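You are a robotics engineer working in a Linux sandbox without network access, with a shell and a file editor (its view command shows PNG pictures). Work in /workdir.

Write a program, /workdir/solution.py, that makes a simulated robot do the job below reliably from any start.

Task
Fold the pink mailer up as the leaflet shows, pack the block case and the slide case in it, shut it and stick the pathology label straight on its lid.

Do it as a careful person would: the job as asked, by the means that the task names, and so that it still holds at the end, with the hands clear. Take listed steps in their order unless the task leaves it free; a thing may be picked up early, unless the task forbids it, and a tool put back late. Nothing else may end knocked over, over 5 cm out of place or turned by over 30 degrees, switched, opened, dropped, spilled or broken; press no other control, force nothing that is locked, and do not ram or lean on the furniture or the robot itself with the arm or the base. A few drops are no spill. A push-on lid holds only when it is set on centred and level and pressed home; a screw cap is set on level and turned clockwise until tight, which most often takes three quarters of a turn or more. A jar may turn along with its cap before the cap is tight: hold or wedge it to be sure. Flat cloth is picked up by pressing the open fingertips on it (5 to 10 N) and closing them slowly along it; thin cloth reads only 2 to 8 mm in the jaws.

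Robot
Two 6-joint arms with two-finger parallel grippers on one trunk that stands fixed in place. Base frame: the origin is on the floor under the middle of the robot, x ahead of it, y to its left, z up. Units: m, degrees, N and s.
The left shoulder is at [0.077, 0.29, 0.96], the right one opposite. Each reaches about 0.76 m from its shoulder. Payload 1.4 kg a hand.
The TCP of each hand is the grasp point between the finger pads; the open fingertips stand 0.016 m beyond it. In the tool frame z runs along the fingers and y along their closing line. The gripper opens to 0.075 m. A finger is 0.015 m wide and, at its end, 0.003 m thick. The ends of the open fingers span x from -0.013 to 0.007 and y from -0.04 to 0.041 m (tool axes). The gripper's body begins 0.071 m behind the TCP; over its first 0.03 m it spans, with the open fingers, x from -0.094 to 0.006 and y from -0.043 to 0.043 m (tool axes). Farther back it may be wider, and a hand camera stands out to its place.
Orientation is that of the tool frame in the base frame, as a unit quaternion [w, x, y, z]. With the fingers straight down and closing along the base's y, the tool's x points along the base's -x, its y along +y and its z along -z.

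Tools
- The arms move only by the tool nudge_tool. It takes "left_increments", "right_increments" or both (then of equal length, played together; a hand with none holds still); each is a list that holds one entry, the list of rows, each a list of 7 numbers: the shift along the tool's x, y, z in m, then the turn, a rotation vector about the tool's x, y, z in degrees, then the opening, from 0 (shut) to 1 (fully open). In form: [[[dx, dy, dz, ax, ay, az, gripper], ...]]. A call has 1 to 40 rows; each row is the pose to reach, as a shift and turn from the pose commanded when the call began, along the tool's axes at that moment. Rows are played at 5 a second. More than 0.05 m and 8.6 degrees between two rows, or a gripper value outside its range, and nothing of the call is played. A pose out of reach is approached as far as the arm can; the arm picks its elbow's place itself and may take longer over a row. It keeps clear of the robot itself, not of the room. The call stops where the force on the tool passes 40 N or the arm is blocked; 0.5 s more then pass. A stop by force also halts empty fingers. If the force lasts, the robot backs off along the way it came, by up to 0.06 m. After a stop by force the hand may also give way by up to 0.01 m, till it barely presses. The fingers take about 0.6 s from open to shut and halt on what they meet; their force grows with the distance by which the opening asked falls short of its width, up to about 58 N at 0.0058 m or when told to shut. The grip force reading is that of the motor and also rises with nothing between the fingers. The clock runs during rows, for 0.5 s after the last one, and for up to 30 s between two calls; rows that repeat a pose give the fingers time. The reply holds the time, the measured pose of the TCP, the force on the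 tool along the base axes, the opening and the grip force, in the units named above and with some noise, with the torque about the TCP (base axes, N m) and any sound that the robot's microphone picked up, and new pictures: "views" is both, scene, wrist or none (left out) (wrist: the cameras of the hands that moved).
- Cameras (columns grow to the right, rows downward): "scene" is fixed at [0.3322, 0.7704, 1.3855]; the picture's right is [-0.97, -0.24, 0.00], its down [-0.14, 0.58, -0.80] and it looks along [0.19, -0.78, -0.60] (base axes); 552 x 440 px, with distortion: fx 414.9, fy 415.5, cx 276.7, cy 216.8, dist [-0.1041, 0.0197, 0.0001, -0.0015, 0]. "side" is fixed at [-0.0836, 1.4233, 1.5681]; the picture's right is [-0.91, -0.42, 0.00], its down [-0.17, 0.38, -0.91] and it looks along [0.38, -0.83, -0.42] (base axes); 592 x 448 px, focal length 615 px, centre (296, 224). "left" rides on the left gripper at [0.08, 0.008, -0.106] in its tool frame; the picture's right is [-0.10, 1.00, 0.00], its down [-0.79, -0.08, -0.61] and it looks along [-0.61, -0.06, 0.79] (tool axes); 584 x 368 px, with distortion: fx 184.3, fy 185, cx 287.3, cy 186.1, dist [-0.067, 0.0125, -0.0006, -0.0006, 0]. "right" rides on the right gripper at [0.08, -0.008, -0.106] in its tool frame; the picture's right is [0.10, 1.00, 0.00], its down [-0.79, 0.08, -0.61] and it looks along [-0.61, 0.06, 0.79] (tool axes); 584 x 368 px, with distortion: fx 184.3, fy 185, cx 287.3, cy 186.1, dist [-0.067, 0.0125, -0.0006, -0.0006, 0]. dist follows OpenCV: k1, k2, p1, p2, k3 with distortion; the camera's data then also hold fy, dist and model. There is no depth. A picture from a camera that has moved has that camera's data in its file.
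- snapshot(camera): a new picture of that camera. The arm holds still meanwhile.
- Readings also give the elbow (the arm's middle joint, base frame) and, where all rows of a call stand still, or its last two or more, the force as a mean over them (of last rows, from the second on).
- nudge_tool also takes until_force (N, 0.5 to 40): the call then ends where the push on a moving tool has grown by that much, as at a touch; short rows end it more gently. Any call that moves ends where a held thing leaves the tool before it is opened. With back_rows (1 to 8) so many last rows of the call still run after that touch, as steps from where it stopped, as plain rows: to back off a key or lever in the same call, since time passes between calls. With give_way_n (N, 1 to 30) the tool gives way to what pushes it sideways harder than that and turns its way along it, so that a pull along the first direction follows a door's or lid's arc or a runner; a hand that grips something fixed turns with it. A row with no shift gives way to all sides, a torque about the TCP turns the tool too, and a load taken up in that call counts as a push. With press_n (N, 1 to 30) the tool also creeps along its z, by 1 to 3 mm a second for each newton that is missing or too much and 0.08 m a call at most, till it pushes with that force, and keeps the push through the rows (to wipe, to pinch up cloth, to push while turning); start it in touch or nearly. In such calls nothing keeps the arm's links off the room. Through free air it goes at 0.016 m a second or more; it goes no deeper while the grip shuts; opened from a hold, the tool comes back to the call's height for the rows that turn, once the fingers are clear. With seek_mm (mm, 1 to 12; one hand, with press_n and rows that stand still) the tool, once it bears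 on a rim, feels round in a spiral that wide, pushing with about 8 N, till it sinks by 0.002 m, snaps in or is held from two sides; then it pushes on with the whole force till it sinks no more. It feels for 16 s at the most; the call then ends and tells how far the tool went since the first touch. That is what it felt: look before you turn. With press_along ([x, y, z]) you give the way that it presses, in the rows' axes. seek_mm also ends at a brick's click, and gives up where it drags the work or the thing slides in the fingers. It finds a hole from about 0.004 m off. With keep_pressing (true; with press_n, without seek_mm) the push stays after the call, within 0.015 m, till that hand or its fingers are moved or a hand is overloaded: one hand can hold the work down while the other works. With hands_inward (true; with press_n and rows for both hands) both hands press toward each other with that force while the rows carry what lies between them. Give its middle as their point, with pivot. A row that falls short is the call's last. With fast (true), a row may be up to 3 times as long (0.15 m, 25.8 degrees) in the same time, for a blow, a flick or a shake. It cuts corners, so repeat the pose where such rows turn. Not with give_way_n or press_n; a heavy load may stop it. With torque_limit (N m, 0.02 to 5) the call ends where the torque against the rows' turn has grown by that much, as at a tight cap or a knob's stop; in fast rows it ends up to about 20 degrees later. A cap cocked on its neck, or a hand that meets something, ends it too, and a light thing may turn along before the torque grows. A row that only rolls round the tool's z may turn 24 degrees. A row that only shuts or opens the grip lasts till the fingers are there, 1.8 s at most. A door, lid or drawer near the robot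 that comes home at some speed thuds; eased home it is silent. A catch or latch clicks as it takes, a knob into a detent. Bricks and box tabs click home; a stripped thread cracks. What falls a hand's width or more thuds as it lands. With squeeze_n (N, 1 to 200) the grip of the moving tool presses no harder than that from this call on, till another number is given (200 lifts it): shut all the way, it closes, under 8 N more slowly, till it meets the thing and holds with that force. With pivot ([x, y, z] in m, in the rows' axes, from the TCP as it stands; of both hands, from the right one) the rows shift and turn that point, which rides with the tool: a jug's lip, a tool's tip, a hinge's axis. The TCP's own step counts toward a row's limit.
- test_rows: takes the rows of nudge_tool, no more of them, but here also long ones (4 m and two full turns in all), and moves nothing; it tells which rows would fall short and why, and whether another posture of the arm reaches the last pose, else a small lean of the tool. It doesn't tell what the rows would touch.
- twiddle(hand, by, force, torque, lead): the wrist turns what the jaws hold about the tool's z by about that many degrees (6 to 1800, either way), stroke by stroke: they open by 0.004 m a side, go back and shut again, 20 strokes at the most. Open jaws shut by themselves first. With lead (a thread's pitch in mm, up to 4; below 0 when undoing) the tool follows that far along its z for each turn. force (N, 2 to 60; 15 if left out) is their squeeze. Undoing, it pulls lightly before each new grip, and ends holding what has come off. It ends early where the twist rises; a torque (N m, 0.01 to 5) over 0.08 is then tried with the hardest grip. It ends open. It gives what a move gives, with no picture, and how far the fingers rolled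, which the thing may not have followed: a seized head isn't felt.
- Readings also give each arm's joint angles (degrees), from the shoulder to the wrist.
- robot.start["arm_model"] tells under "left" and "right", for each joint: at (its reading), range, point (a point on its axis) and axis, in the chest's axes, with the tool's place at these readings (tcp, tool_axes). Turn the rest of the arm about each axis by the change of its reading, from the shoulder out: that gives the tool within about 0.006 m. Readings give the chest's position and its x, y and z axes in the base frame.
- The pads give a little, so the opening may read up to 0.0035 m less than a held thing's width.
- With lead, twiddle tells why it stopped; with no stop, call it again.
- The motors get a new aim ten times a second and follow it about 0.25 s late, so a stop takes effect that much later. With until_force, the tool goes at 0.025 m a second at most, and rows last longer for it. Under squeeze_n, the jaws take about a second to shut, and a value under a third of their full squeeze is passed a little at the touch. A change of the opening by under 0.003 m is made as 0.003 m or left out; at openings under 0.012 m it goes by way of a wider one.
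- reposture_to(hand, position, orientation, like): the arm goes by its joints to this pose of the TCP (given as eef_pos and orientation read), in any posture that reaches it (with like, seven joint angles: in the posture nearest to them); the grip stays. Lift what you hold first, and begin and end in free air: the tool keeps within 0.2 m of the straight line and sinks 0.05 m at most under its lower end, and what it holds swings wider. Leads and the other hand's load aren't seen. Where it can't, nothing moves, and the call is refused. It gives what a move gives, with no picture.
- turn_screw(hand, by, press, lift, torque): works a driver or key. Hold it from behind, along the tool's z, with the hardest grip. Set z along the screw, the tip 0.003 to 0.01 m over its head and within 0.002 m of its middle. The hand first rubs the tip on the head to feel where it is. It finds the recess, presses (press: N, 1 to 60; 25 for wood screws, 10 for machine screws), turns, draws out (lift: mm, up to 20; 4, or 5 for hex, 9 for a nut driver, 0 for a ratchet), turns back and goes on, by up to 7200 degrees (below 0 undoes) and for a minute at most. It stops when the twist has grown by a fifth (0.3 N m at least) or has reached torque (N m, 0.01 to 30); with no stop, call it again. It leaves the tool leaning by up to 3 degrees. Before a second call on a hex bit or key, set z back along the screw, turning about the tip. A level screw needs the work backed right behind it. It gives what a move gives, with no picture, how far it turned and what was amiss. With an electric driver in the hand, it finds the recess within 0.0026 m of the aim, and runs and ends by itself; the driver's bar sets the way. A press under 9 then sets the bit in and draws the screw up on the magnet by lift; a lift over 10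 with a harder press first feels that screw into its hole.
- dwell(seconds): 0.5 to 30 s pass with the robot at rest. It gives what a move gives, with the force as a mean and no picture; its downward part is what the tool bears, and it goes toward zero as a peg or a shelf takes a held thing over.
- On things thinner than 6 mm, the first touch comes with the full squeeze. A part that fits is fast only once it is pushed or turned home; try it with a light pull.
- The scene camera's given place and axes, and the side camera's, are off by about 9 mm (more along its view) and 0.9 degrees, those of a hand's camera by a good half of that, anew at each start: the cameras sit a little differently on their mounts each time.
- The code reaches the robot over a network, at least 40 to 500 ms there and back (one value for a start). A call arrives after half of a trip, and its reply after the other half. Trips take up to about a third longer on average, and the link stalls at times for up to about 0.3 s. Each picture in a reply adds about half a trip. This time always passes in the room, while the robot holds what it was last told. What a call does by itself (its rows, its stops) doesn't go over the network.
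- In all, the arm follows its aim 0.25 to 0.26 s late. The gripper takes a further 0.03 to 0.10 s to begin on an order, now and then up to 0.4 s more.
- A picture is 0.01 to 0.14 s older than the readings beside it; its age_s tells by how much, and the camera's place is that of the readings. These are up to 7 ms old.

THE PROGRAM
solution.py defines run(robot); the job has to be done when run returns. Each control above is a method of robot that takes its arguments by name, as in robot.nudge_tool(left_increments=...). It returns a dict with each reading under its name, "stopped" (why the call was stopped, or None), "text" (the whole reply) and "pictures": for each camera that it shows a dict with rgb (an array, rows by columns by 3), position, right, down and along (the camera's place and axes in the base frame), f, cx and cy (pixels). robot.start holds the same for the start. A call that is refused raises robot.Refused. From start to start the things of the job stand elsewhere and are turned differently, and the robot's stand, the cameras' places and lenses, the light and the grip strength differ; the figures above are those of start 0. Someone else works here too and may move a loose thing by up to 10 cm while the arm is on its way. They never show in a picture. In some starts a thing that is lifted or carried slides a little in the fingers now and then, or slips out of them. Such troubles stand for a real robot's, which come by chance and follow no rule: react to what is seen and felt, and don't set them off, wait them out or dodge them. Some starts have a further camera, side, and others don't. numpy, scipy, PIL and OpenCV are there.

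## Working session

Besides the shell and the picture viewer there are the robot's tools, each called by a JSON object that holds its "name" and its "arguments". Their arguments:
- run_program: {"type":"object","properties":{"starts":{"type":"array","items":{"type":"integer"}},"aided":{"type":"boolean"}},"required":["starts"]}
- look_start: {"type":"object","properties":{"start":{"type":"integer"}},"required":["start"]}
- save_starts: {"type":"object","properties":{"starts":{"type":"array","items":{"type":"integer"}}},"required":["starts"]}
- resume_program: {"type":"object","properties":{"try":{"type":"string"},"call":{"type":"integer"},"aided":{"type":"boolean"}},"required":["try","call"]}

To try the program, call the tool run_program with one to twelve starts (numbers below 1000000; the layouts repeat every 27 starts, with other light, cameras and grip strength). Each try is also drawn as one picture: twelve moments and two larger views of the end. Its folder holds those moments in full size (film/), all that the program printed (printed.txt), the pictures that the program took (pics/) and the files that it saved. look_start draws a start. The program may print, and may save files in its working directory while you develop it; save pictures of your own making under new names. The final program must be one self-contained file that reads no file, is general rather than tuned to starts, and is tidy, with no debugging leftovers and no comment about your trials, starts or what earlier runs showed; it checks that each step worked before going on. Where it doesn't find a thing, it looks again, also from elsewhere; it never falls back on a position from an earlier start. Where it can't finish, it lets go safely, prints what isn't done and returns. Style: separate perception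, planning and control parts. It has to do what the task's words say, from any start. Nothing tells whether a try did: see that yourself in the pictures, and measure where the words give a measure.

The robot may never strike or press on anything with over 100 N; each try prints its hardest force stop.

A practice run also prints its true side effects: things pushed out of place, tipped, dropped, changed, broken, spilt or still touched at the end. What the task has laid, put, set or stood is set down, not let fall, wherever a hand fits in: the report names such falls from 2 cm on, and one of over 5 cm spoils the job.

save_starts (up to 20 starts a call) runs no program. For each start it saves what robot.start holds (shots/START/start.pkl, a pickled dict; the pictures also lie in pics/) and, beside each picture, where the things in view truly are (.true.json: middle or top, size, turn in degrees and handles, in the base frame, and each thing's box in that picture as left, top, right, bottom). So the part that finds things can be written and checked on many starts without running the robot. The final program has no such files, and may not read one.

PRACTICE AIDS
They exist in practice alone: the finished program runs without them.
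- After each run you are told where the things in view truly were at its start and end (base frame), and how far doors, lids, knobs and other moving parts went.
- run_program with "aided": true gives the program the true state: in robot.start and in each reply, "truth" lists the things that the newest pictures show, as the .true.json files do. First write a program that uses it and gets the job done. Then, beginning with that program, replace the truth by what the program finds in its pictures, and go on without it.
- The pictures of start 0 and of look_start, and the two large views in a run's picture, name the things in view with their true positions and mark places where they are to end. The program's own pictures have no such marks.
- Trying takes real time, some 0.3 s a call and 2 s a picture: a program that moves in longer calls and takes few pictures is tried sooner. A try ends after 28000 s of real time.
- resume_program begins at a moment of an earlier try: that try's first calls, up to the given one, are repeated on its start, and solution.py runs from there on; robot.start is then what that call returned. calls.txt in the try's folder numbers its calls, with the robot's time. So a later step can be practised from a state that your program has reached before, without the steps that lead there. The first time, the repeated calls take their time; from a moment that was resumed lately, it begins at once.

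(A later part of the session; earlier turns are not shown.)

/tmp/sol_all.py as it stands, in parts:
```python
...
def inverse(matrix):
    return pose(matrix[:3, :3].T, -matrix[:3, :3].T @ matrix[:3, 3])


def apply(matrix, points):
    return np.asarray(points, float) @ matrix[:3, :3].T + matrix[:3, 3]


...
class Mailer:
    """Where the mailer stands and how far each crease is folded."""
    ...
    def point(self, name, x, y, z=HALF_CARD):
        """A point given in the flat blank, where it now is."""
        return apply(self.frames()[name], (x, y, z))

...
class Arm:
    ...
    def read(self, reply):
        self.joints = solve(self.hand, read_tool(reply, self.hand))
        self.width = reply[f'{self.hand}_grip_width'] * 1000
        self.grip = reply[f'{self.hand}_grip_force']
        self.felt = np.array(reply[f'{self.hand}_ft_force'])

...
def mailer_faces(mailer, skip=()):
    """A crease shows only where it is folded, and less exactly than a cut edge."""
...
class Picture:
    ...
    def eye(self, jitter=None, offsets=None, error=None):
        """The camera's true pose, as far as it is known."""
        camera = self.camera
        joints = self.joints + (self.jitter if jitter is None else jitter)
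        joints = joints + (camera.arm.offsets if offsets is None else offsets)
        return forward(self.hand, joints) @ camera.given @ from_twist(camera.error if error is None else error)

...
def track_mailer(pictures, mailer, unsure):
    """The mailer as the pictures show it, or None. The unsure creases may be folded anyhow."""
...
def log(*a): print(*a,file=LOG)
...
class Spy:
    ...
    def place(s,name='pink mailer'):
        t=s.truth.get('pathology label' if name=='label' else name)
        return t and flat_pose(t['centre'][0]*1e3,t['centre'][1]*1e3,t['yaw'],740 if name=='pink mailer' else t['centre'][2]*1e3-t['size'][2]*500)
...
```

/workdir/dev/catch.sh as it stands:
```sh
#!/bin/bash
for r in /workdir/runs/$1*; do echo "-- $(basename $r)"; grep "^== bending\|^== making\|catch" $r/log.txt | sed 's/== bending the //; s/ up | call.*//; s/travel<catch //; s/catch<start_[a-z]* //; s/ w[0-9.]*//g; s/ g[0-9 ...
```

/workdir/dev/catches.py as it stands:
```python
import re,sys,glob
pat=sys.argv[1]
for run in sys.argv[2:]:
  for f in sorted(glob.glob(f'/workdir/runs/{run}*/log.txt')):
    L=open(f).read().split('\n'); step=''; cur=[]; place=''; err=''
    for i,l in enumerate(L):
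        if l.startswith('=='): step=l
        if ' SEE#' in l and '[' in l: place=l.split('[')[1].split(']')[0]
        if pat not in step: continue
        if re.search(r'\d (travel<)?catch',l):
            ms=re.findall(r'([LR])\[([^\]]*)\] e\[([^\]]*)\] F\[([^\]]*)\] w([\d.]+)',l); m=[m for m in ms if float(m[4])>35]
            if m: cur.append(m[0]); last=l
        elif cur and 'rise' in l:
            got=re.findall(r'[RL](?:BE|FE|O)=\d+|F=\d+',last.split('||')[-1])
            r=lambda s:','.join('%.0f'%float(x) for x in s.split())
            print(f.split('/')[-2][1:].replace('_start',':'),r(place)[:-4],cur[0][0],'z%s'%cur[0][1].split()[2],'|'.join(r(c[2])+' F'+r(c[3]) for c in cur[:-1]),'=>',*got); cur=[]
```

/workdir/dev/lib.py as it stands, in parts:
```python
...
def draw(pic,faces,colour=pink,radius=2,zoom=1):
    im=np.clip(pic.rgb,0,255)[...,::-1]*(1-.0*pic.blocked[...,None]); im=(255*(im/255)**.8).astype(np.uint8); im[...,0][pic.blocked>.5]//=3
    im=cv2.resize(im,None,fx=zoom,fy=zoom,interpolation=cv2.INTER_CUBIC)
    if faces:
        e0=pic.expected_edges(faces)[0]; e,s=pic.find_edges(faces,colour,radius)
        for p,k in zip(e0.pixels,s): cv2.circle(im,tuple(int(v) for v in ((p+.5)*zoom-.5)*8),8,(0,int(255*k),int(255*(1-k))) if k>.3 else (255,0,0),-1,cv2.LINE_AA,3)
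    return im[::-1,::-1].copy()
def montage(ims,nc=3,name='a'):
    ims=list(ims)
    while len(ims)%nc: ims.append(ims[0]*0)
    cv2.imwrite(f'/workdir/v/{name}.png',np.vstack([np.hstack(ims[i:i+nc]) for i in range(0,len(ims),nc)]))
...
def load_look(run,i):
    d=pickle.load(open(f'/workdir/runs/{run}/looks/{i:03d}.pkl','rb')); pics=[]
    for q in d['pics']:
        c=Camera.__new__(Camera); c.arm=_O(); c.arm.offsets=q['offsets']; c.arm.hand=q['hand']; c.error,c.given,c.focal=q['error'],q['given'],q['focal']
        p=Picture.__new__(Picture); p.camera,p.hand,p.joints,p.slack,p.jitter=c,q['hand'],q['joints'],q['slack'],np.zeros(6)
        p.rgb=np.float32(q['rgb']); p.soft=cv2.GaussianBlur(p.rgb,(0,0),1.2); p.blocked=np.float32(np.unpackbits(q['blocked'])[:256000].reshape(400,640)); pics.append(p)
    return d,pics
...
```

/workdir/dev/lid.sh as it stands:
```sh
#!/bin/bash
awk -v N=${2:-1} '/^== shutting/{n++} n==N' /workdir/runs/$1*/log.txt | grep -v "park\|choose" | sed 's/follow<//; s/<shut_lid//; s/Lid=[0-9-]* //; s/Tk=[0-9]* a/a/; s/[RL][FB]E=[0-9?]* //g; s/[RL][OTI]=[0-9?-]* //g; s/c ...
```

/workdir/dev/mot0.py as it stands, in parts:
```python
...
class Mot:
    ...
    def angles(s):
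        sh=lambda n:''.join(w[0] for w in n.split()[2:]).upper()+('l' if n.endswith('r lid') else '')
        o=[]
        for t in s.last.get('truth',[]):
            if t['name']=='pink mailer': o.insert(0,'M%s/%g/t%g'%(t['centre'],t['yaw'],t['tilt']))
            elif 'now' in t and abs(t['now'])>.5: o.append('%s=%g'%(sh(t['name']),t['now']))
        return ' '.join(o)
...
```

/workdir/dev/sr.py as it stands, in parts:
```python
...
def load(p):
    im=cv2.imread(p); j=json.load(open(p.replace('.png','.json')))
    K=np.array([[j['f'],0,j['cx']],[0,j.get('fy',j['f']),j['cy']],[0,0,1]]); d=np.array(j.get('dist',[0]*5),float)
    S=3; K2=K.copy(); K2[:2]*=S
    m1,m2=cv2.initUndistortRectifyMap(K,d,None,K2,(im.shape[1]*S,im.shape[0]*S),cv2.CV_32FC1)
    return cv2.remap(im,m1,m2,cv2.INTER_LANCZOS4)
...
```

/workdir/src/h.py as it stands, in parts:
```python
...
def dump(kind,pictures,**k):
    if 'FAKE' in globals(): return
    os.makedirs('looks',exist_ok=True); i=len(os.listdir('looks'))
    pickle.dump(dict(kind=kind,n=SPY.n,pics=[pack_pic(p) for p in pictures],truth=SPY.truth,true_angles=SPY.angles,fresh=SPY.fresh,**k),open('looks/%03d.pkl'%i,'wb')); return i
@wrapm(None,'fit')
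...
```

{"name": "resume_program", "arguments": {"try": "077_start3", "call": 224, "aided": true}}

```text
start 3: the program ran to its end; ended at 560 s after 140 calls; force stops 0; side effects: post box is still touched; picture: runs/079_start3/film.png
truly, at the start (base frame, m): pink mailer middle [0.431, 0.208, 0.741], turned -58.0 degrees; block case middle [0.554, -0.137, 0.758], turned -96.0 degrees; pink mailer inside top [0.434, 0.211, 0.743], turned -58.0 degrees; slide case middle [0.482, -0.129, 0.757], turned -96.0 degrees; pathology label middle [0.654, -0.148, 0.823], turned -96.0 degrees; pink mailer front wall middle [0.361, 0.165, 0.741], turned to 0.0 degrees (shut 90.0, open 0.0); pink mailer left front ear middle [0.308, 0.252, 0.741], turned to -0.0 degrees (shut 90.0, open 0.0); pink mailer right front ear middle [0.417, 0.078, 0.741], turned to -0.0 degrees (shut 90.0, open 0.0); pink mailer left outer wall middle [0.37, 0.306, 0.741], turned to -0.0 degrees (shut 90.0, open 0.0); pink mailer right outer wall middle [0.492, 0.111, 0.741], turned to -0.0 degrees (shut 90.0, open 0.0); pink mailer left wall top middle [0.351, 0.335, 0.741], turned to -0.0 degrees (shut 90.0, open 0.0); pink mailer right wall top middle [0.511, 0.082, 0.741], turned to -0.0 degrees (shut 90.0, open 0.0); pink mailer left inner wall middle [0.333, 0.364, 0.741], turned to -0.0 degrees (shut 90.0, open 0.0); pink mailer back wall middle [0.502, 0.253, 0.741], turned to -0.0 degrees (shut 90.0, open 0.0); pink mailer right inner wall middle [0.529, 0.053, 0.741], turned to -0.0 degrees (shut 90.0, open 0.0); pink mailer left back ear middle [0.446, 0.339, 0.741], turned to 0.0 degrees (shut 90.0, open 0.0)
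truly, at the end (base frame, m): pink mailer middle [0.423, 0.167, 0.741], turned -92.0 degrees; block case middle [0.554, -0.137, 0.758], turned -96.0 degrees; pink mailer inside top [0.427, 0.167, 0.743], turned -92.0 degrees; slide case middle [0.505, -0.108, 0.757], turned -96.0 degrees; pathology label middle [0.654, -0.148, 0.823], turned -96.0 degrees; pink mailer right back ear middle [0.5, 0.062, 0.742], turned to 0.5 degrees (shut 90.0, open 0.0); pink mailer back wall middle [0.506, 0.164, 0.741], turned to 0.0 degrees (shut 90.0, open 0.0); pink mailer left front ear middle [0.392, 0.248, 0.774], turned to 92.4 degrees (shut 90.0, open 0.0); pink mailer right outer wall middle [0.418, 0.053, 0.743], turned to 2.2 degrees (shut 90.0, open 0.0); pink mailer left back ear middle [0.507, 0.243, 0.764], turned to 93.3 degrees (shut 90.0, open 0.0); pink mailer right wall top middle [0.417, 0.018, 0.744], turned to 1.5 degrees (shut 90.0, open 0.0); pink mailer front wall middle [0.367, 0.17, 0.772], turned to 81.7 degrees (shut 90.0, open 0.0); pink mailer left outer wall middle [0.427, 0.282, 0.742], turned to 0.2 degrees (shut 90.0, open 0.0); pink mailer right inner wall middle [0.415, -0.016, 0.747], turned to 1.3 degrees (shut 90.0, open 0.0); pink mailer right lid wing middle [0.583, 0.066, 0.742], turned to 0.4 degrees (shut 90.0, open 0.0); pink mailer right front ear middle [0.386, 0.091, 0.774], turned to 95.3 degrees (shut 90.0, open 0.0)
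truly, parts that move: pink mailer front wall turns from 90 (shut) to 0 (open) degrees: 0 at the start, 0 to 81.8 on the way, 81.7 at the end; pink mailer left front ear turns from 90 (shut) to 0 (open) degrees: -0 at the start, -0 to 92.5 on the way, 92.4 at the end; pink mailer right front ear turns from 90 (shut) to 0 (open) degrees: -0 at the start, -0 to 95.3 on the way, 95.3 at the end; pink mailer left outer wall turns from 90 (shut) to 0 (open) degrees: -0 at the start, -0 to 0.3 on the way, 0.2 at the end; pink mailer right outer wall turns from 90 (shut) to 0 (open) degrees: -0 at the start, -0 to 2.3 on the way, 2.2 at the end; pink mailer left wall top turns from 90 (shut) to 0 (open) degrees: -0 at the start, -0 to 0.4 on the way, 0.4 at the end; pink mailer right wall top turns from 90 (shut) to 0 (open) degrees: -0 at the start, -0 to 1.5 on the way, 1.5 at the end; pink mailer left inner wall turns from 90 (shut) to 0 (open) degrees: -0 at the start, -0 to -0 on the way, -0 at the end
['-110', '-110', '17', '20']
(12, 22, 0, 40, 6, 0) [-6 -9 1]F[7 -2 5] | a2[-5 -8 -6]F[5 2 -0] | a5[-5 -8 -7]F[5 0 -1] | a9[-4 -8 -7]F[5 1 -2]
(12, 22, -8, 40, 6, 0) [-7 -10 1]F[6 -1 6] | a0[-6 -9 -8]F[6 2 -2] | a2[-5 -9 -10]F[6 1 -1] | a9[-4 -9 -7]F[5 2 -1]
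(12, 22, -16, 40, 6, 0) [-6 -10 1]F[6 0 4] | a0[-5 -8 -7]F[5 2 -1] | a2[-5 -8 -9]F[5 1 -2] | a9[-4 -8 -7]F[5 1 -1]
(12, 22, 8, 40, 6, 0) [-6 -9 2]F[7 -1 5] | a2[-6 -8 -6]F[5 -0 -1] | a2[-5 -10 -9]F[5 -0 -1] | a1[-22 -17 -3]F[-1 0 -1]
(12, 22, 0, 76, 6, 0) [-6 -6 1]F[8 -4 4] | a0[-5 -4 -7]F[4 -1 -1] | a3[-4 -4 -8]F[6 1 -2] | a6[-4 -4 -9]F[5 0 -2]
(12, 22, 0, 40, 4, 0) [-6 -7 1]F[5 -1 3] | a2[-5 -6 -6]F[4 1 -1] | a5[-4 -5 -7]F[3 -0 -1] | a8[-3 -5 -8]F[4 1 -2]
(12, 22, 0, 40, 9, 0) [-8 -9 2]F[8 1 4] | a2[-7 -8 -6]F[8 1 -2] | a2[-7 -8 -9]F[8 2 -1] | a8[-6 -8 -8]F[7 0 -1]
(0, 32, 0, 40, 6, 0) [-7 -6 1]F[6 -1 5] | a3[-6 -5 -6]F[4 2 -1] | a5[-5 -5 -7]F[5 2 -1] | a5[-4 -5 -10]F[4 2 -1]
(4, 30, 0, 40, 6, 0) [-7 -8 2]F[7 -2 4] | a2[-6 -6 -5]F[4 2 -0] | a6[-6 -7 -6]F[4 2 -0] | a6[-5 -7 -9]F[5 2 -2]
(0, 26, 0, 40, 6, 15) [-7 -7 1]F[7 -3 3] | a2[-7 -6 -6]F[5 1 -2] | a8[-6 -6 -5]F[5 -0 -2] | a12[-6 -6 -5]F[6 0 -0]
(0, 26, 0, 40, 6, 25) [-8 -9 1]F[6 1 4] | a3[-6 -7 -5]F[5 2 -1] | a4[-6 -7 -8]F[5 1 -1] | a8[-5 -7 -7]F[5 1 -2]
(0, 26, 0, 76, 6, 25) [-7 -6 1]F[7 -3 3] | a4[-6 -5 -5]F[5 -2 -0] | a4[-6 -5 -8]F[4 0 -1] | a5[-5 -5 -10]F[5 -0 -2]
(4, 26, 0, 40, 6, 15) [-8 -8 1]F[8 -2 4] | a4[-7 -7 -5]F[5 1 -1] | a6[-6 -7 -6]F[5 2 -1] | a10[-6 -7 -6]F[4 2 -2]
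(0, 34, 0, 40, 6, 15) [-7 -9 1]F[6 -1 4] | a-0[-28 -20 9]F[0 1 -1]
(0, 40, 0, 40, 6, 0) [-7 -7 1]F[6 -1 4] | a0[-6 -11 -7]F[5 0 -1] | a-0[-24 -21 2]F[1 0 -0]
(12, 22, 0, 40, 6, 0) [-8 -9 1]F[6 -1 4] | a6[-7 -8 -3]F[5 -1 1] | a6[-6 -8 -6]F[5 2 -1] | a6[-5 -8 -9]F[5 1 -2]
```

```bash
cd /workdir && for p in "a front ear up" "bending the front wall" "back and right" "left wall"; do echo "$p:"; python3 dev/catches.py "$p" 077 | awk '{k=$1; sub(/.*=>/,""); printf "%s%s; ",substr(k,4),$0}'; echo; done; python3 dev/catches.py "back and right" 077 | grep -v "RO=[3-6][0-9]"
```

```text
a front ear up:
13 LFE=37; 14 LFE=40; 15 LFE=38; 16 LFE=8; 16 LFE=58; 18 LFE=42; 19 LFE=41; 21 LFE=42; 22 LFE=41; 24 LFE=41; 26 LFE=42; 3 LFE=43; 9 LFE=39; 
bending the front wall:
13 F=52 LFE=36; 14 F=51 LFE=47; 15 F=48 LFE=37; 16 F=48 LFE=61; 18 F=48 LFE=53; 19 F=46 LFE=50; 21 F=51 LFE=52; 22 F=53 LFE=45; 24 F=47 LFE=55; 26 F=47 LFE=55; 3 F=55 LFE=47; 9 F=44 LFE=63; 
back and right:
13; 13 RO=44; 14; 14 RO=30; 15; 15 RO=35; 18 RO=36; 19; 19 RO=39; 21; 21; 21 RO=40; 22; 22 RO=32; 24; 24 RO=33; 26; 26 RO=30; 9; 9; 
left wall:
13; 14; 15; 18; 19; 21 LO=30; 22; 24; 26 LO=27; 9 LO=28; 
77:13 416,55 R z3 4,-5,-1 F1,-1,6|-2,-3,1 F6,-2,4 =>
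77:14 419,75 R z3 5,-3,-1 F1,-0,8|-1,-1,0 F7,-4,5 =>
77:15 424,72 R z3 4,-1,-1 F0,0,7|-1,-0,1 F7,-3,5 =>
77:19 412,154 R z3 4,-2,-1 F0,-2,6|-0,-2,1 F6,-2,3 =>
77:21 417,59 R z11 4,-1,6 F1,-0,9|-24,5,6 F0,0,-0|-22,7,6 F0,-3,0|-19,8,3 F-1,-2,1 =>
77:21 416,60 R z4 2,-4,-1 F-0,-2,5|-1,-3,1 F6,-4,5 =>
77:22 419,87 R z3 3,-2,-1 F-0,1,6|-3,-0,1 F5,-3,4 =>
77:24 414,63 R z2 2,-1,-2 F0,1,6|-3,1,1 F7,-2,5 =>
77:26 445,53 R z1 2,-3,-3 F0,-1,7|-4,-2,0 F6,-3,6 =>
77:9 439,118 R z4 4,-1,-0 F1,-0,6|-4,-0,1 F6,-4,3 =>
77:9 438,119 R z4 2,-5,-0 F-0,-1,3|-6,-3,1 F5,-4,4 =>
```

```bash
cd /workdir && for n in 1 2; do dev/lid.sh 077_start19 $n | grep -v "visit\|true M" | sed 's/ w[0-9.]*//; s/tuck_in //' | cut -c1-130 | head -$((n*14+4)); done
```

```text
== shutting the lid | call 480 841s
 482 let_go<withdraw R[72 -48 79] e[1.8 -0.7 -2.6] F[-0 1 -1] || 
 487 travel<approach L[5 52 218] e[1.2 -2.6 -0.3] F[-2 -4 -2] || a-1 t48 front[61 -8] rear[50 -26]
 SEE#51 0.71 0s [406.3 21.6 -89.2] moved[3.5 1.2 0.0]0.4 F=91 B=88 Tk=50 RW=95 LW=96
 491 L[4 55 193] e[0.4 -4.9 -3.8] F[0 0 0] || a-2 t46 front[41 10] rear[24 -29]
 493 L[2 48 190] e[-2.1 -0.6 -2.6] F[1 3 2] || a-1 t46 front[43 16] rear[22 -23]
 495 L[2 35 178] e[-1.5 -1.2 -8.7] F[2 3 -1] || a-1 t46 front[43 34] rear[9 -10]
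 497 L[1 26 168] e[-2.9 -0.0 -8.8] F[2 2 -1] || a-1 t46 front[43 46] rear[-1 -3]
 499 L[3 28 160] e[-0.5 6.3 -7.3] F[1 2 1] || a-1 t46 front[34 50] rear[-8 -6]
 501 L[6 28 156] e[2.1 8.5 -2.5] F[2 2 0] || a0 t46 front[28 48] rear[-12 -5]
 SEE#52 0.66 1s [406.1 24.1 -87.7] moved[1.0 1.0 0.0]1.8 F=91 B=90 Tk=48 RW=95 LW=95
 FAILURE the tuck flap has slipped from the finger tuck_in
 504 let_go<withdraw L[-15 20 196] e[0.5 0.2 -3.9] F[1 0 -1]
 SEE#53 0.70 3s [400.3 23.9 -88.2] moved[-0.0 -5.9 0.0]-0.5 F=90 B=90 Tk=47 RW=95 LW=95
== shutting the lid | call 510 885s
 515 travel<approach R[-2 47 213] e[0.9 -6.1 -0.8] F[2 -4 -2] || M(407 12|-90 t0) a2 t46 front[55 -7] rear[43 -31]
 SEE#54 0.67 0s [404.1 27.1 -88.3] moved[-3.1 3.9 0.0]-0.1 F=92 B=90 Tk=47 RW=93 LW=96
 519 R[-3 59 195] e[0.3 -0.2 3.3] F[0 0 1] || a2 t47 front[33 -4] rear[24 -44]
 521 R[-2 48 181] e[0.8 -0.9 -7.6] F[-1 2 1] || a8 t55 front[25 -1] rear[5 -45]
 523 R[-2 37 176] e[0.9 0.6 -6.1] F[-1 3 2] || a12 t58 front[26 0] rear[-1 -42]
 525 R[-2 30 167] e[1.2 2.8 -7.2] F[-0 4 2] || a16 t65 front[23 2] rear[-11 -40]
 527 R[-2 27 164] e[1.0 2.8 -2.3] F[-2 2 3] || a18 t69 front[24 3] rear[-14 -39]
 529 R[-2 16 156] e[0.8 1.4 -0.8] F[-0 3 3] || a23 t72 front[24 4] rear[-19 -29]
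 SEE#55 0.60 1s [401.9 23.4 -88.6] moved[0.5 1.6 0.0]-0.5 F=91 B=92 Tk=91 RW=96 LW=97
 533 R[-1 8 144] e[2.5 -1.8 -3.9] F[-1 0 4] || a27 t88 front[24 6] rear[-27 -18]
 535 R[-1 11 136] e[2.8 -1.9 -2.7] F[0 -2 4] || a27 t100 front[26 8] rear[-34 -17]
 537 R[-2 -1 128] e[1.8 -10.1 -10.9] F[-1 0 3] || M(410 13|-91 t0) a35 t96 front[25 9] rear[-36 -8]
 539 R[-1 0 122] e[2.5 -3.1 -11.3] F[-1 1 3] || M(417 12|-91 t0) a40 t95 front[21 13] rear[-42 -10]
 SEE#56 0.64 1s [413.0 23.7 -88.6] moved[0.0 11.1 0.0]-0.0 F=94 B=93 Tk=102 RW=97 LW=97
 543 R[2 -11 111] e[4.9 -4.6 -11.8] F[-1 -2 7] || M(422 11|-91 t0) a47 t94 front[24 10] rear[-43 -2]
 545 R[2 -12 107] e[4.3 -1.0 -7.6] F[-2 -0 4] || M(426 10|-91 t0) a52 t92 front[20 11] rear[-44 -4]
 547 R[2 -11 101] e[4.6 5.4 -6.1] F[-1 0 3] || M(435 10|-91 t0) a58 t82 front[15 18] rear[-48 -6]
 549 R[3 -11 97] e[6.1 10.5 -0.9] F[0 0 1] || M(444 9|-91 t0) a62 t75 front[12 23] rear[-49 -9]
 551 R[2 -8 94] e[4.9 17.6 5.7] F[-1 1 0] || M(450 10|-91 t0) a65 t73 front[8 29] rear[-52 -13]
 553 R[3 -8 88] e[5.9 19.9 9.5] F[-0 -0 2] || M(456 10|-91 t0) a67 t72 front[10 35] rear[-53 -12]
 555 shut_lid R[3 -35 74] e[5.9 -3.0 -10.1] F[1 -1 1] || M(454 6|-94 t0) a81 t54 front[15 8] rear[-35 1]
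 557 shut_lid R[3 -37 76] e[5.9 -1.1 -10.1] F[-1 -1 1] || a81 t53 front[15 -3] rear[-37 2]
 559 shut_lid R[4 -48 70] e[7.0 -2.3 -10.6] F[-0 3 1] || M(450 3|-94 t0) a85 t52 front[27 -16] rear[-35 3]
 561 shut_lid R[4 -49 67] e[7.3 -0.7 -4.2] F[0 0 5] || a86 t47 front[33 -11] rear[-36 4]
 563 shut_lid R[5 -48 62] e[7.8 0.1 0.4] F[3 -4 15] || F=91 a87 t31 front[35 0] rear[-36 4]
 565 shut_lid R[7 -49 59] e[10.1 -0.8 -2.6] F[3 -5 21] || a88 t20 front[36 7] rear[-35 6]
 568 let_up R[-3 -42 87] e[0.1 5.9 0.3] F[-0 0 -0] || a70 t42 front[37 9] rear[-37 -3]
 570 rise R[-3 -45 125] e[-0.6 2.7 -1.5] F[-1 -0 -2] || a55 t42 front[47 2] rear[-15 -16]
 SEE#57 0.77 2s [445.2 20.4 -91.3] moved[-1.8 12.1 0.0]-2.6 F=94 B=90 Tk=42 RW=95 LW=94
```

```bash
cd /workdir && for s in 13 14 15 18 21 22 9 24 19; do echo -n "$s: "; dev/lid.sh 077_start$s 1 | grep -m1 "true M" | grep -o "err [^ ]* [^ ]* [^ ]*" | tr '\n' ' '; dev/lid.sh 077_start$s 1 | grep "tuck_in" | grep -o "a-\?[0-9]* t-\?[0-9]* front\[[^]]*\]" | sed 's/front//' | sed -n '1,2p;4p;6p;8p;10p;13p' | tr '\n' ';'; grep -c "== shutting" runs/077_start$s/log.txt; done; grep CAL runs/077_start19/log.txt | tail -1 | cut -c1-330
cat > /tmp/v.py <<'EOF'
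exec(open('/workdir/dev/lib.py').read())
import inspect
print(inspect.signature(draw),inspect.signature(montage),inspect.signature(load_look))
EOF
python3 /tmp/v.py; grep -A7 "^def load_look\|^def draw" dev/lib.py | cut -c1-220
```

```text
13: err [2.3 -8.1 -0.9]0.4 a0 t49 [40 -3];a5 t53 [33 -3];a12 t69 [33 0];a13 t87 [34 2];a8 t115 [51 4];a16 t115 [42 3];a30 t115 [42 4];1
14: err [-5.9 2.0 -1.4]1.2 a-1 t48 [39 -4];a4 t53 [32 -1];a11 t67 [32 0];a12 t84 [33 1];a8 t116 [48 6];a15 t116 [40 5];a32 t116 [40 4];1
15: err [8.4 -9.1 -3.0]0.3 a-1 t48 [37 -4];a4 t52 [34 -3];a12 t67 [31 -0];a12 t86 [31 1];a9 t116 [50 4];a19 t116 [39 3];a33 t116 [39 2];1
18: err [3.4 -9.9 -1.3]1.2 a-1 t48 [39 -4];a4 t55 [34 -3];a11 t72 [34 -1];a10 t90 [33 0];a8 t115 [47 5];a16 t115 [39 5];a27 t115 [41 4];1
21: err [4.6 0.6 -1.9]0.5 a-1 t47 [40 -3];a5 t51 [31 -2];a13 t67 [31 0];a14 t85 [32 1];a8 t116 [49 5];a16 t116 [42 4];a34 t116 [40 4];1
22: err [3.0 9.0 -2.5]0.1 a-1 t64 [43 -9];a1 t66 [45 -3];a10 t77 [38 1];a9 t93 [38 2];a8 t116 [51 3];a16 t116 [42 3];a31 t116 [41 3];1
9: err [-7.0 -5.2 -2.6]1.9 a-1 t49 [40 -4];a5 t55 [31 -3];a13 t67 [26 -2];a15 t84 [25 -1];a17 t116 [34 10];a20 t116 [30 11];a32 t116 [36 5];1
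24: err [24.1 2.1 -4.8]-2.7 a-1 t49 [38 -4];a4 t52 [34 -3];a13 t68 [31 1];a13 t84 [31 3];a9 t116 [50 4];a15 t116 [44 4];a28 t116 [43 5];1
19: err [-10.4 -5.0 0.4]2.8 a-2 t46 [41 10];a-1 t46 [43 16];a-1 t46 [43 46];a0 t46 [28 48];6
 CAL#6 10/10 [411.9 166.3 -88.2]err[-14.2 -10.4 0.4]2.8 strain[1.3 1.5 1.0 0.9 1.4 1.9 2.1 0.8 1.2 1.6] [-2.9 0.2 0.1 3.7 -0.8 1.3][-3.3 -3.8 -1.5 0.0 0.1 0.1] [2.1 0.1 -0.2 -1.7 0.4 0.5][-3.1 4.1 -4.3 0.3 -0.3 -0.2]
(pic, faces, colour=<function pink at 0x7f47df590360>, radius=2, zoom=1) (ims, nc=3, name='a') (run, i)
def draw(pic,faces,colour=pink,radius=2,zoom=1):
    im=np.clip(pic.rgb,0,255)[...,::-1]*(1-.0*pic.blocked[...,None]); im=(255*(im/255)**.8).astype(np.uint8); im[...,0][pic.blocked>.5]//=3
    im=cv2.resize(im,None,fx=zoom,fy=zoom,interpolation=cv2.INTER_CUBIC)
    if faces:
        e0=pic.expected_edges(faces)[0]; e,s=pic.find_edges(faces,colour,radius)
        for p,k in zip(e0.pixels,s): cv2.circle(im,tuple(int(v) for v in ((p+.5)*zoom-.5)*8),8,(0,int(255*k),int(255*(1-k))) if k>.3 else (255,0,0),-1,cv2.LINE_AA,3)
    return im[::-1,::-1].copy()
def montage(ims,nc=3,name='a'):
--
def load_look(run,i):
    d=pickle.load(open(f'/workdir/runs/{run}/looks/{i:03d}.pkl','rb')); pics=[]
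    for q in d['pics']:
        c=Camera.__new__(Camera); c.arm=_O(); c.arm.offsets=q['offsets']; c.arm.hand=q['hand']; c.error,c.given,c.focal=q['error'],q['given'],q['focal']
        p=Picture.__new__(Picture); p.camera,p.hand,p.joints,p.slack,p.jitter=c,q['hand'],q['joints'],q['slack'],np.zeros(6)
        p.rgb=np.float32(q['rgb']); p.soft=cv2.GaussianBlur(p.rgb,(0,0),1.2); p.blocked=np.float32(np.unpackbits(q['blocked'])[:256000].reshape(400,640)); pics.append(p)
    return d,pics
def true_thing(d,name): return tpose(d['truth']['pathology label' if name=='label' else name])
```

```bash
cd /workdir && ls runs/077_start19/pics | awk -F_ '$1>=486 && $1<=496' | grep png | tr '\n' ' '; python3 - <<'EOF'
import cv2,glob,numpy as np,json,os
d='/workdir/runs/077_start19/pics/'
fs=[f for f in sorted(os.listdir(d)) if f.endswith('scene.png') and 486<=int(f.split('_')[0])<=496]
cam=json.load(open(d+'000_scene.json')) if os.path.exists(d+'000_scene.json') else json.load(open('/workdir/shots/19/pics/000_scene.json'))
p=np.array([.44,.015,.915])-cam['position']; u=int(cam['cx']+cam['f']*(p@cam['right'])/(p@cam['along'])); v=int(cam['cy']+cam['f']*(p@cam['down'])/(p@cam['along']))
ims=[cv2.resize(cv2.imread(d+f)[v-50:v+50,u-40:u+40],None,fx=4,fy=4,interpolation=cv2.INTER_CUBIC) for f in fs[:4]]
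cv2.imwrite('/workdir/v/a.png',np.hstack(ims))
EOF
```

```text
487_scene.png 489_scene.png 491_scene.png 493_scene.png 495_scene.png 
```

View /workdir/v/a.png

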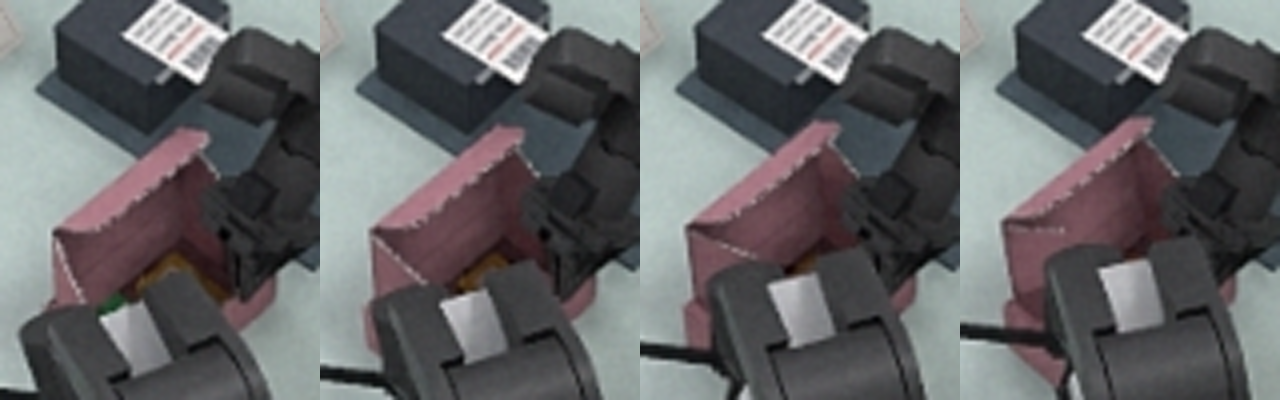

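```bash
cd /workdir && cat > /tmp/v.py <<'EOF'
exec(open('/workdir/dev/lib.py').read())
import re
ims=[]
for run in ['077_start19','076_start5','076_start12','076_start7']+['077_start%d'%s for s in (13,14,15,18,21,22,9,24)]:
    t=open(f'/workdir/runs/{run}/log.txt').read(); i=int(re.search(r'SEE#(\d+)',t[t.index('== shutting'):])[1])
    d,pics=load_look(run,i); m=Mailer(d['place'],d['angles']); p=[p for p in pics if p.hand=='left'][0]
    if len(ims)<1 or run.endswith('13'): ims.append(draw(p,mailer_faces(m),zoom=2)[150:650,340:940])
    seen=track_mailer(pics,m,())
    edge=lambda mm,eye:apply(inverse(eye),mm.point('tuck',0,270))
    R=m.place[:3,:3].T@p.eye()[:3,:3]
    print(run,'believed Tk %.0f Lid %.0f B %.0f'%tuple(m.angles[k] for k in('tuck','lid','back')),'true',*['%.0f'%d['true_angles'][k] for k in('tuck','lid','back')],'edge shift',np.round(R@(edge(seen,p.eye())-edge(m,p.eye(np.zeros(6)))),1))
montage(ims,2)
EOF
python3 /tmp/v.py
```

```text
077_start19 believed Tk 49 Lid -0 B 89 true 48 -1 89 edge shift [4.1 5.1 1.1]
076_start5 believed Tk 49 Lid -0 B 89 true 49 -1 89 edge shift [3.4 2.9 0.2]
076_start12 believed Tk 45 Lid 1 B 88 true 44 -1 89 edge shift [4.9 5.1 1.9]
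076_start7 believed Tk 50 Lid -0 B 87 true 50 -1 89 edge shift [ 3.5 -1.4  1.1]
077_start13 believed Tk 48 Lid 0 B 88 true 48 -1 89 edge shift [ 5.   2.8 -0.2]
077_start14 believed Tk 47 Lid 1 B 87 true 48 -1 89 edge shift [ 4.9 -4.3 -0.5]
077_start15 believed Tk 46 Lid -0 B 88 true 48 -1 89 edge shift [ 3.  -3.7 -0.5]
077_start18 believed Tk 47 Lid -0 B 88 true 48 -1 89 edge shift [ 4.6 -3.1  0.9]
077_start21 believed Tk 48 Lid -0 B 88 true 47 -1 89 edge shift [ 5.8 -0.3  1.8]
077_start22 believed Tk 49 Lid -0 B 88 true 48 -1 89 edge shift [3.7 2.6 2.2]
077_start9 believed Tk 46 Lid 1 B 87 true 49 -1 89 edge shift [ 2.9 -6.3  1.8]
077_start24 believed Tk 48 Lid -0 B 88 true 49 -1 89 edge shift [ 6.7 -2.7  2.1]
```

View /workdir/v/a.png

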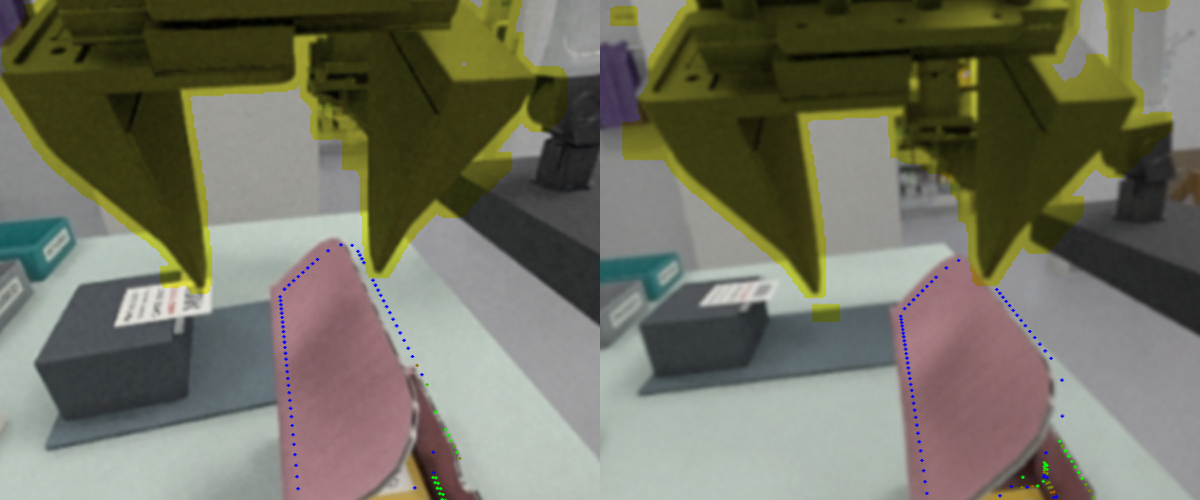

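```bash
cd /workdir && for s in 13 22; do awk '/== making the back/{n++} n==1' runs/077_start$s/log.txt | grep -A9 -m1 "travel<catch" | grep -v visit | cut -c1-140 | sed 's/ w[0-9.]*//; s/[RL][FB]E=[0-9?-]* *//g' | head -7; done; awk '/== folding the right wing/{n++} n==1||n==2' runs/077_start26/log.txt | grep -v "park\|hold_\|true M" | sed 's/ w[0-9.]*//g; s/[RL][FB]E=[0-9?-]* *//g; s/[RL][OTI]=[0-9?-]* *//g; s/<push_over//; s/<set_wing//; s/ g[0-9]*//g' | cut -c1-150 | head -32; grep "THING.*label" runs/077_start26/log.txt | tail -1
```

```text
   282 travel<catch R[204 -15 3] e[3.8 -5.1 -1.2] F[1 -1 6] || 
   284 catch<start_side R[192 -13 4] e[-2.1 -2.9 0.7] F[6 -2 4] || 
   286 catch<start_side R[126 -6 106] e[-15.8 3.9 -4.3] F[2 -2 -0] || M(428 53|-94 t0)
   287 rise<start_side R[197 -10 87] e[-3.9 0.4 -1.0] F[1 -2 -1]
 SEE#34 0.75 1s [415.8 55.4 -93.4] moved[-0.6 -0.5 0.0]0.1 F=90 B=86 
   true M(428 53 1|-94 t0) F=85 B=88 | err [-1.5 -12.3 -0.9]0.6  F=4
   choose 20 start_side<close_side<close_right 1 [] [113. 170.  20.  50. 177.  40.  64. 111. 108. 107. 134.]
   275 travel<catch R[203 -11 3] e[2.9 -1.5 -1.0] F[-0 1 6] || 
   277 catch<start_side R[191 -11 4] e[-3.3 -0.5 0.6] F[5 -3 4] || 
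   279 catch<start_side R[126 -7 105] e[-15.9 3.4 -5.6] F[2 -4 -0] || 
   280 rise<start_side R[198 -11 86] e[-2.6 -0.8 -2.6] F[-1 -1 -0]
 SEE#35 0.79 1s [418.6 88.0 -89.5] moved[-1.2 -0.5 0.0]-0.4 F=80 B=88 
   true M(409 89 2|-90 t0) F=80 B=88 RT=3? | err [1.0 9.6 -2.5]0.5  
   choose 20 start_side<close_side<close_right 1 [] [ 92. 170.  20.  50. 177.  40.  59. 112. 109. 100.  91.]
== folding the righting | call 470 812s
   472 travel R[116 54 112] e[-8.1 -6.9 -3.4] F[-0 1 -1] || M(449 47|-92 t0)
   474 bend R[106 30 109] e[-9.6 -10.1 -4.3] F[0 1 0] || 
   476 bend R[75 14 114] e[-11.0 -6.6 1.7] F[1 -2 1] || 
   478 bend R[53 25 122] e[-8.5 -0.5 10.6] F[1 -2 1] || 
   480 bend R[36 37 123] e[-1.7 4.2 11.6] F[1 -1 1] || 
   482 bend R[34 50 123] e[1.2 6.0 11.8] F[0 -1 1] || 
   485 push_over R[112 -0 124] e[0.6 -0.6 -0.0] F[-2 0 0] || 
   486 travel<visit R[120 -95 166] e[1.6 0.5 1.0] F[0 -0 -0]
 SEE#55 0.64 1s [447.5 50.9 -90.0] moved[-0.3 -0.4 0.0]1.4 F=91 B=89 Tk=50 RW=8 
== folding the righting | call 487 844s
   489 travel R[124 54 114] e[1.8 1.2 -1.0] F[1 3 0] || F=90 RW=-3
   491 bend L[-44 -52 46] e[-0.5 -2.1 -1.5] F[-1 -0 17] R[123 38 117] e[18.0 12.6 3.9] F[4 6 0] || M(447 46|-93 t3) RW=1
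   493 bend R[121 37 117] e[14.6 10.3 4.5] F[5 7 -0] || 
   495 bend R[120 36 117] e[14.2 9.2 4.2] F[6 7 -1] || 
   497 bend R[119 35 117] e[14.0 9.4 4.1] F[8 6 -0] || 
   499 bend L[-45 -53 45] e[-1.5 -3.5 -1.7] F[-3 -1 16] R[119 34 117] e[14.5 8.8 4.3] F[9 7 -0] || 
   501 bend R[118 33 117] e[14.6 9.1 4.5] F[8 7 0] || 
   503 bend R[118 33 116] e[14.9 9.4 4.1] F[9 7 -0] || M(444 47|-94 t3)
   505 bend R[117 33 116] e[14.8 9.6 4.0] F[9 8 0] || 
   507 bend R[117 33 116] e[14.8 9.7 4.3] F[9 7 -1] || 
   510 push_over L[-51 -53 45] e[-7.4 -3.3 -1.8] F[-3 1 16] R[112 -2 123] e[1.2 -0.1 -0.7] F[-1 0 -0] || M(446 56|-90 t0) RW=6
   511 travel<visit R[117 -99 166] e[1.7 0.2 1.7] F[1 1 -0]
 SEE#56 0.69 1s [444.6 59.5 -88.3] moved[-8.6 -2.9 0.0]1.7 F=91 B=89 Tk=49 RW=9 
== sliding the box into place | call 512 886s
   514 shift_box L[-1 -47 48] e[-2.4 -1.4 0.3] F[-2 -2 1] || M(445 10|-94 t0)
   516 let_go<shift_box L[-37 -44 91] e[-0.7 1.7 -1.2] F[0 -0 -1] || 
   517 travel<visit L[-81 -112 117] e[-1.5 0.4 1.5] F[2 1 -1]
 SEE#57 0.64 0s [445.4 16.1 -92.1] moved[3.9 0.4 0.0]-2.1 F=92 B=87 Tk=49 RW=8 
 THING#9 label 0.06 [730.5 -193.0 822.3]-98.6 err[-17.0 4.6 -0.7]1.4
```

```bash
cd /workdir && for s in 13 14 15 18 19 21 22 9 24; do for w in right left; do echo -n "$s$w: "; awk -v w="== folding the $w wing" 'index($0,w){p=1;n++;next} /^==/{p=0} p&&/travel<push_over|SEE|bend/' runs/077_start$s/log.txt | grep -v "SEE" | grep -o "travel<push_over.*\|[RL]W=[-0-9]*$" | sed 's/travel<push_over.* \([RL]\[[^]]*\] e\[[^]]*\]\).*||/\1/; s/M([^)]*)//; s/[RL]W=//g' | tr '\n' ' ' | cut -c1-110; done; done; python3 - <<'EOF'
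import pickle,glob,re,sys
exec(open('/workdir/dev/lib.py').read())
last=None
for f in sorted(glob.glob('/workdir/runs/077_start26/looks/*.pkl')):
    d=pickle.load(open(f,'rb')); c=d['truth']['pathology label']['centre']
    if c!=last: print(f[-7:],d['n'],d['kind'],c); last=c
EOF
awk '/== packing the block/{n++} /== packing the slide/{exit} n==1' runs/077_start26/log.txt | grep -v park | cut -c1-150 | head -14
```

```text
13right: R[126 63 119] e[1.7 1.1 4.1] B=90 7 28 74 101 128 153 165 
13left: L[-129 60 116] e[-5.2 1.4 0.4] 9 31 76 103 130 153 172 
14right: R[126 61 117] e[1.7 -0.1 1.9] 9 29 72 98 124 146 166 
14left: L[-128 60 110] e[-3.9 -0.1 -3.6]  10 36 76 97 122 146 166 
15right: R[127 66 119] e[2.7 2.4 4.0] 7 31 74 102 128 155 169 
15left: L[-129 61 114] e[-4.8 0.5 -1.0] 9 32 76 101 129 154 167 
18right: R[125 58 113] e[1.5 -0.9 -2.1] 9 30 72 99 124 149 162 
18left: L[-130 60 112] e[-5.6 0.9 -2.0] 8 28 73 35 L[-101 21 108] e[3.6 -4.5 -1.8] F=90 62 81 106 130 158 170 
19right: R[127 62 118] e[2.9 0.9 2.9] 9 31 73 99 125 148 162 
19left: L[-127 59 112] e[-2.6 -0.2 -1.7] 9 30 72 97 122 145 165 
21right: R[127 62 115] e[2.7 0.0 -0.2] 8 30 75 98 126 150 168 
21left: L[-127 60 112] e[-3.2 1.1 -1.6] 11 33 72 33 L[-104 22 107] e[2.8 -4.4 -2.9] 56 74 98 123 150 168 
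22right: R[127 60 114] e[2.7 -0.9 -0.8] 9 34 75 101 126 151 168 
22left: L[-128 57 111] e[-3.7 -1.6 -2.5] 11 34 74 35 L[-100 17 106] e[3.8 -5.5 -2.8] 62 83 40 L[-97 14 105] e[4.1 -6.8
9right: R[124 60 117] e[0.1 1.5 1.4] B=90 9 31 73 97 123 147 158 
9left: L[-124 57 113] e[-0.3 -1.6 -0.9] 9 29 71 92 115 138 165 
24right: R[125 66 120] e[0.6 2.6 4.6] B=90 8 29 72 94 120 145 169 
24left: L[-129 61 110] e[-4.3 -1.3 -3.7]  12 37 75 98 121 144 163 
000.pkl 18 cal [0.723, -0.209, 0.823]
048.pkl 427 thing [0.724, -0.209, 0.822]
049.pkl 430 thing [0.724, -0.209, 0.823]
050.pkl 441 mailer [0.424, 0.02, 0.878]
052.pkl 451 lies [0.46, 0.017, 0.921]
053.pkl 455 mailer [0.347, -0.383, 0.921]
054.pkl 470 mailer [0.354, -0.08, 0.943]
055.pkl 487 mailer [0.384, -0.081, 0.915]
056.pkl 512 mailer [0.383, -0.079, 0.913]
057.pkl 519 mailer [0.384, -0.078, 0.915]
058.pkl 522 mailer [0.384, -0.078, 0.916]
059.pkl 543 mailer [0.379, -0.115, 0.916]
060.pkl 568 mailer [0.38, -0.112, 0.911]
061.pkl 593 mailer [0.377, -0.099, 0.905]
062.pkl 610 mailer [0.37, -0.098, 0.906]
== packing the block case | call 389 678s
   choose 6 plan_grip<hover<pack 4 [0, 0, 10, 30] [143. 117.  20.  50.  53.   6.  17. 108. 226. 253.]
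   398 travel<hover R[238 195 58] e[-0.9 -0.7 -1.4] F[0 -3 -0] w74.5 || 
 THING#43 block case 0.21 [632.5 -181.1 747.9]-98.0 err[-11.2 6.6 -0.1]2.0
   choose 6 plan_grip<hover<pack 4 [0, 0, 10, 30] [143. 117.  20.  50.  53.   6.  17. 108. 226. 253.]
   choose 6 plan_grip<pack 4 [0, 0, 10, 30] [143. 117.  20.  50.  53.   6.  17. 108. 226. 253.]
   401 pack R[237 193 20] e[0.1 1.2 2.8] F[-1 1 1] w65.5 || 
   402 settle<pack R[239 192 19] e[2.3 0.4 1.9] F[1 -4 1] w65.5
   403 settle<pack R[237 191 15] e[-0.4 -1.0 -2.1] F[1 2 1] w65.5
   406 pack R[237 190 57] e[0.6 -1.8 -8.5] F[1 -1 -1] w47.4 g24 || 
   408 travel<pack R[22 -30 94] e[-1.1 -5.0 -3.7] F[-0 -0 0] w47.4 g24 || 
 SEE#44 0.69 0s [446.8 51.6 -91.6] moved[0.3 2.4 0.0]-0.7 F=91 B=88 RFE=90 RBE=90 RO=90 RT=86 RI=95 LFE=90 LBE=90 LO=90 LT=86 LI=93
   true M(445 46 1|-93 t0) F=89 B=89 RFE=89 RBE=89 RO=90 RT=82 RI=97 LFE=90? LBE=90? LO=90? LT=82 LI=98? | err [-5.7 1.5 -2.4]1.4  RT=4 LT=4
 HELD#45 block case 0.62 [-2.8 -0.5 -1.8]-0.4
```

```bash
cd /workdir && awk '/== packing the slide/{n++} /== folding the tuck/{exit} n==1' runs/077_start26/log.txt | grep -v "park\|true M" | cut -c1-140 | head -14; awk '/== folding the left wing/{n++} n==1' runs/077_start22/log.txt | grep "bend\|push_over" | sed 's/ w[0-9.]*//g; s/ g[0-9]*//g; s/R\[.*\] L/L/' | cut -c1-110 | head -6; sed -n '/^FINGER_Z/,/^def hand_cloud/p' src/b_kin.py | head -30; grep -A6 "^def hand_cloud" src/b_kin.py
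```

```text
== packing the slide case | call 420 733s
   choose 6 plan_grip<hover<pack 1 [0, 0, 0, 30] [130. 119.  20.  50.  57.   6.   6. 230. 258.]
   423 travel<hover R[234 127 59] e[5.3 1.4 -0.3] F[-0 1 1] w75.0 || 
 THING#47 slide case 0.17 [661.6 -197.1 742.3]-98.2 err[-16.1 11.0 -5.7]1.8
   choose 2 plan_grip<hover<pack 60 [-30, 0, 0, 38] [160. 110.  20.  50.  38.   2.   2. 245. 273.]
   choose 2 plan_grip<hover<pack 60 [-30, 0, 0, 38] [160. 110.  20.  50.  38.   2.   2. 245. 273.]
   426 travel<hover R[251 228 79] e[2.2 5.4 22.1] F[-0 1 5] w75.0 || 
 THING#48 slide case 0.07 [658.0 -202.3 746.8]-98.4 err[-10.3 8.4 -1.2]1.6
   choose 2 plan_grip<hover<pack 60 [-30, 0, 0, 38] [160. 110.  20.  50.  38.   2.   2. 245. 273.]
   choose 2 plan_grip<hover<pack 60 [-30, 0, 0, 38] [160. 110.  20.  50.  38.   2.   2. 245. 273.]
   429 travel<hover R[254 218 58] e[-0.5 -1.6 -3.5] F[-0 1 -0] w75.0 || 
 THING#49 slide case 0.51 [659.9 -194.3 747.0]-100.2 err[-18.5 8.9 -1.0]-0.2
   choose 2 plan_grip<hover<pack 60 [-30, 0, 0, 38] [160. 110.  20.  50.  38.   2.   2. 245. 273.]
   choose 2 plan_grip<pack 60 [-30, 0, 0, 38] [160. 110.  20.  50.  38.   2.   2. 245. 273.]
   choose 4 fit_beside<hold_wall<push_over 144 [] [182. 117.  18.  50.  94.   4.  18. 164. 191.]
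   479 hold_wall<push_over R[52 -51 46] e[2.4 -0.1 -1.7] F[0 -0 2] || Lid=-1
   482 hold_wall<push_over R[55 -52 44] e[5.0 -1.7 -3.2] F[-1 -0 6] || 
   485 travel<push_over L[-128 57 111] e[-3.7 -1.6 -2.5] F[-3 2 -0] || LW=11
   487 bend<push_over L[-120 34 109] e[-3.0 -2.3 -1.3] F[-4 1 1] || LW=34
   489 bend<push_over L[-92 8 103] e[6.7 -9.5 -5.2] F[-2 0 1] R[56 -52 44] e[6.4 -1.3 -3.1] F[-1 -0 8] || LW=7
FINGER_Z = np.array([-60, -54, -48, -36, -24, -12, 0, 16])
FINGER_BACK = np.array([-94, -90, -74, -52, -40, -28, -16, -4])
FINGER_THICKNESS = np.array([25, 23, 21, 15, 11, 7, 4, 2.5])
FOREARM_SPHERES = np.linspace((-231, 0, 37), (17, 0, 0), 8)
WRIST_SPHERES = np.array([(68, 0, -11), (69, 0, 17), (30, 0, -9), (-5, 0, -1), (-41, 0, 7)])
HAND_SPHERES = np.array([(-3, 0, 25), (126, 0, 42), (125, 0, 62), (-45, 0, 114), (2, 0, 111), (49, 0, 108)])
RADII = np.array([47] * 8 + [31, 31, 27, 27, 27] + [30, 5, 5, 10, 10, 10])
TRUNK_BLOCKS = ((184, 406, 865), (119, 406, 961), (80, 210, 1400))


def shoulder(hand):
    return np.array([60, -300 * SIDES[hand], 960])


def links(hand, joints):
    """The elbow, the two wrist joints and the tool's rotation."""
    sign = -SIDES[hand]
    swing = turn(Z, -sign * joints[0])
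    pitch = swing @ turn(Y, joints[1] + joints[2] + joints[3] - 180)
    elbow = shoulder(hand) + swing @ (20 * X + turn(Y, joints[1]) @ UPPER_ARM)
    wrist = elbow + swing @ turn(Y, joints[1] + joints[2] - 90) @ FOREARM
    rotation = pitch @ turn(X, sign * (joints[4] - 90)) @ turn(Z, sign * joints[5]) @ DOWN
    return elbow, wrist, wrist + pitch @ WRIST_LINK, rotation


def forward(hand, joints):
    _, _, wrist, rotation = links(hand, joints)
    return pose(rotation, wrist + rotation @ WRIST_TO_TCP)


def hand_cloud(gap):
    """Points on the hand's surface in the tool frame, with the jaws that far apart."""
    finger = FINGER_CLOUD + (0, gap / 2, 0)
    return np.vstack([finger, finger * (1, -1, 1), BODY_CLOUD])


def arm_spheres(hand, tool):
```

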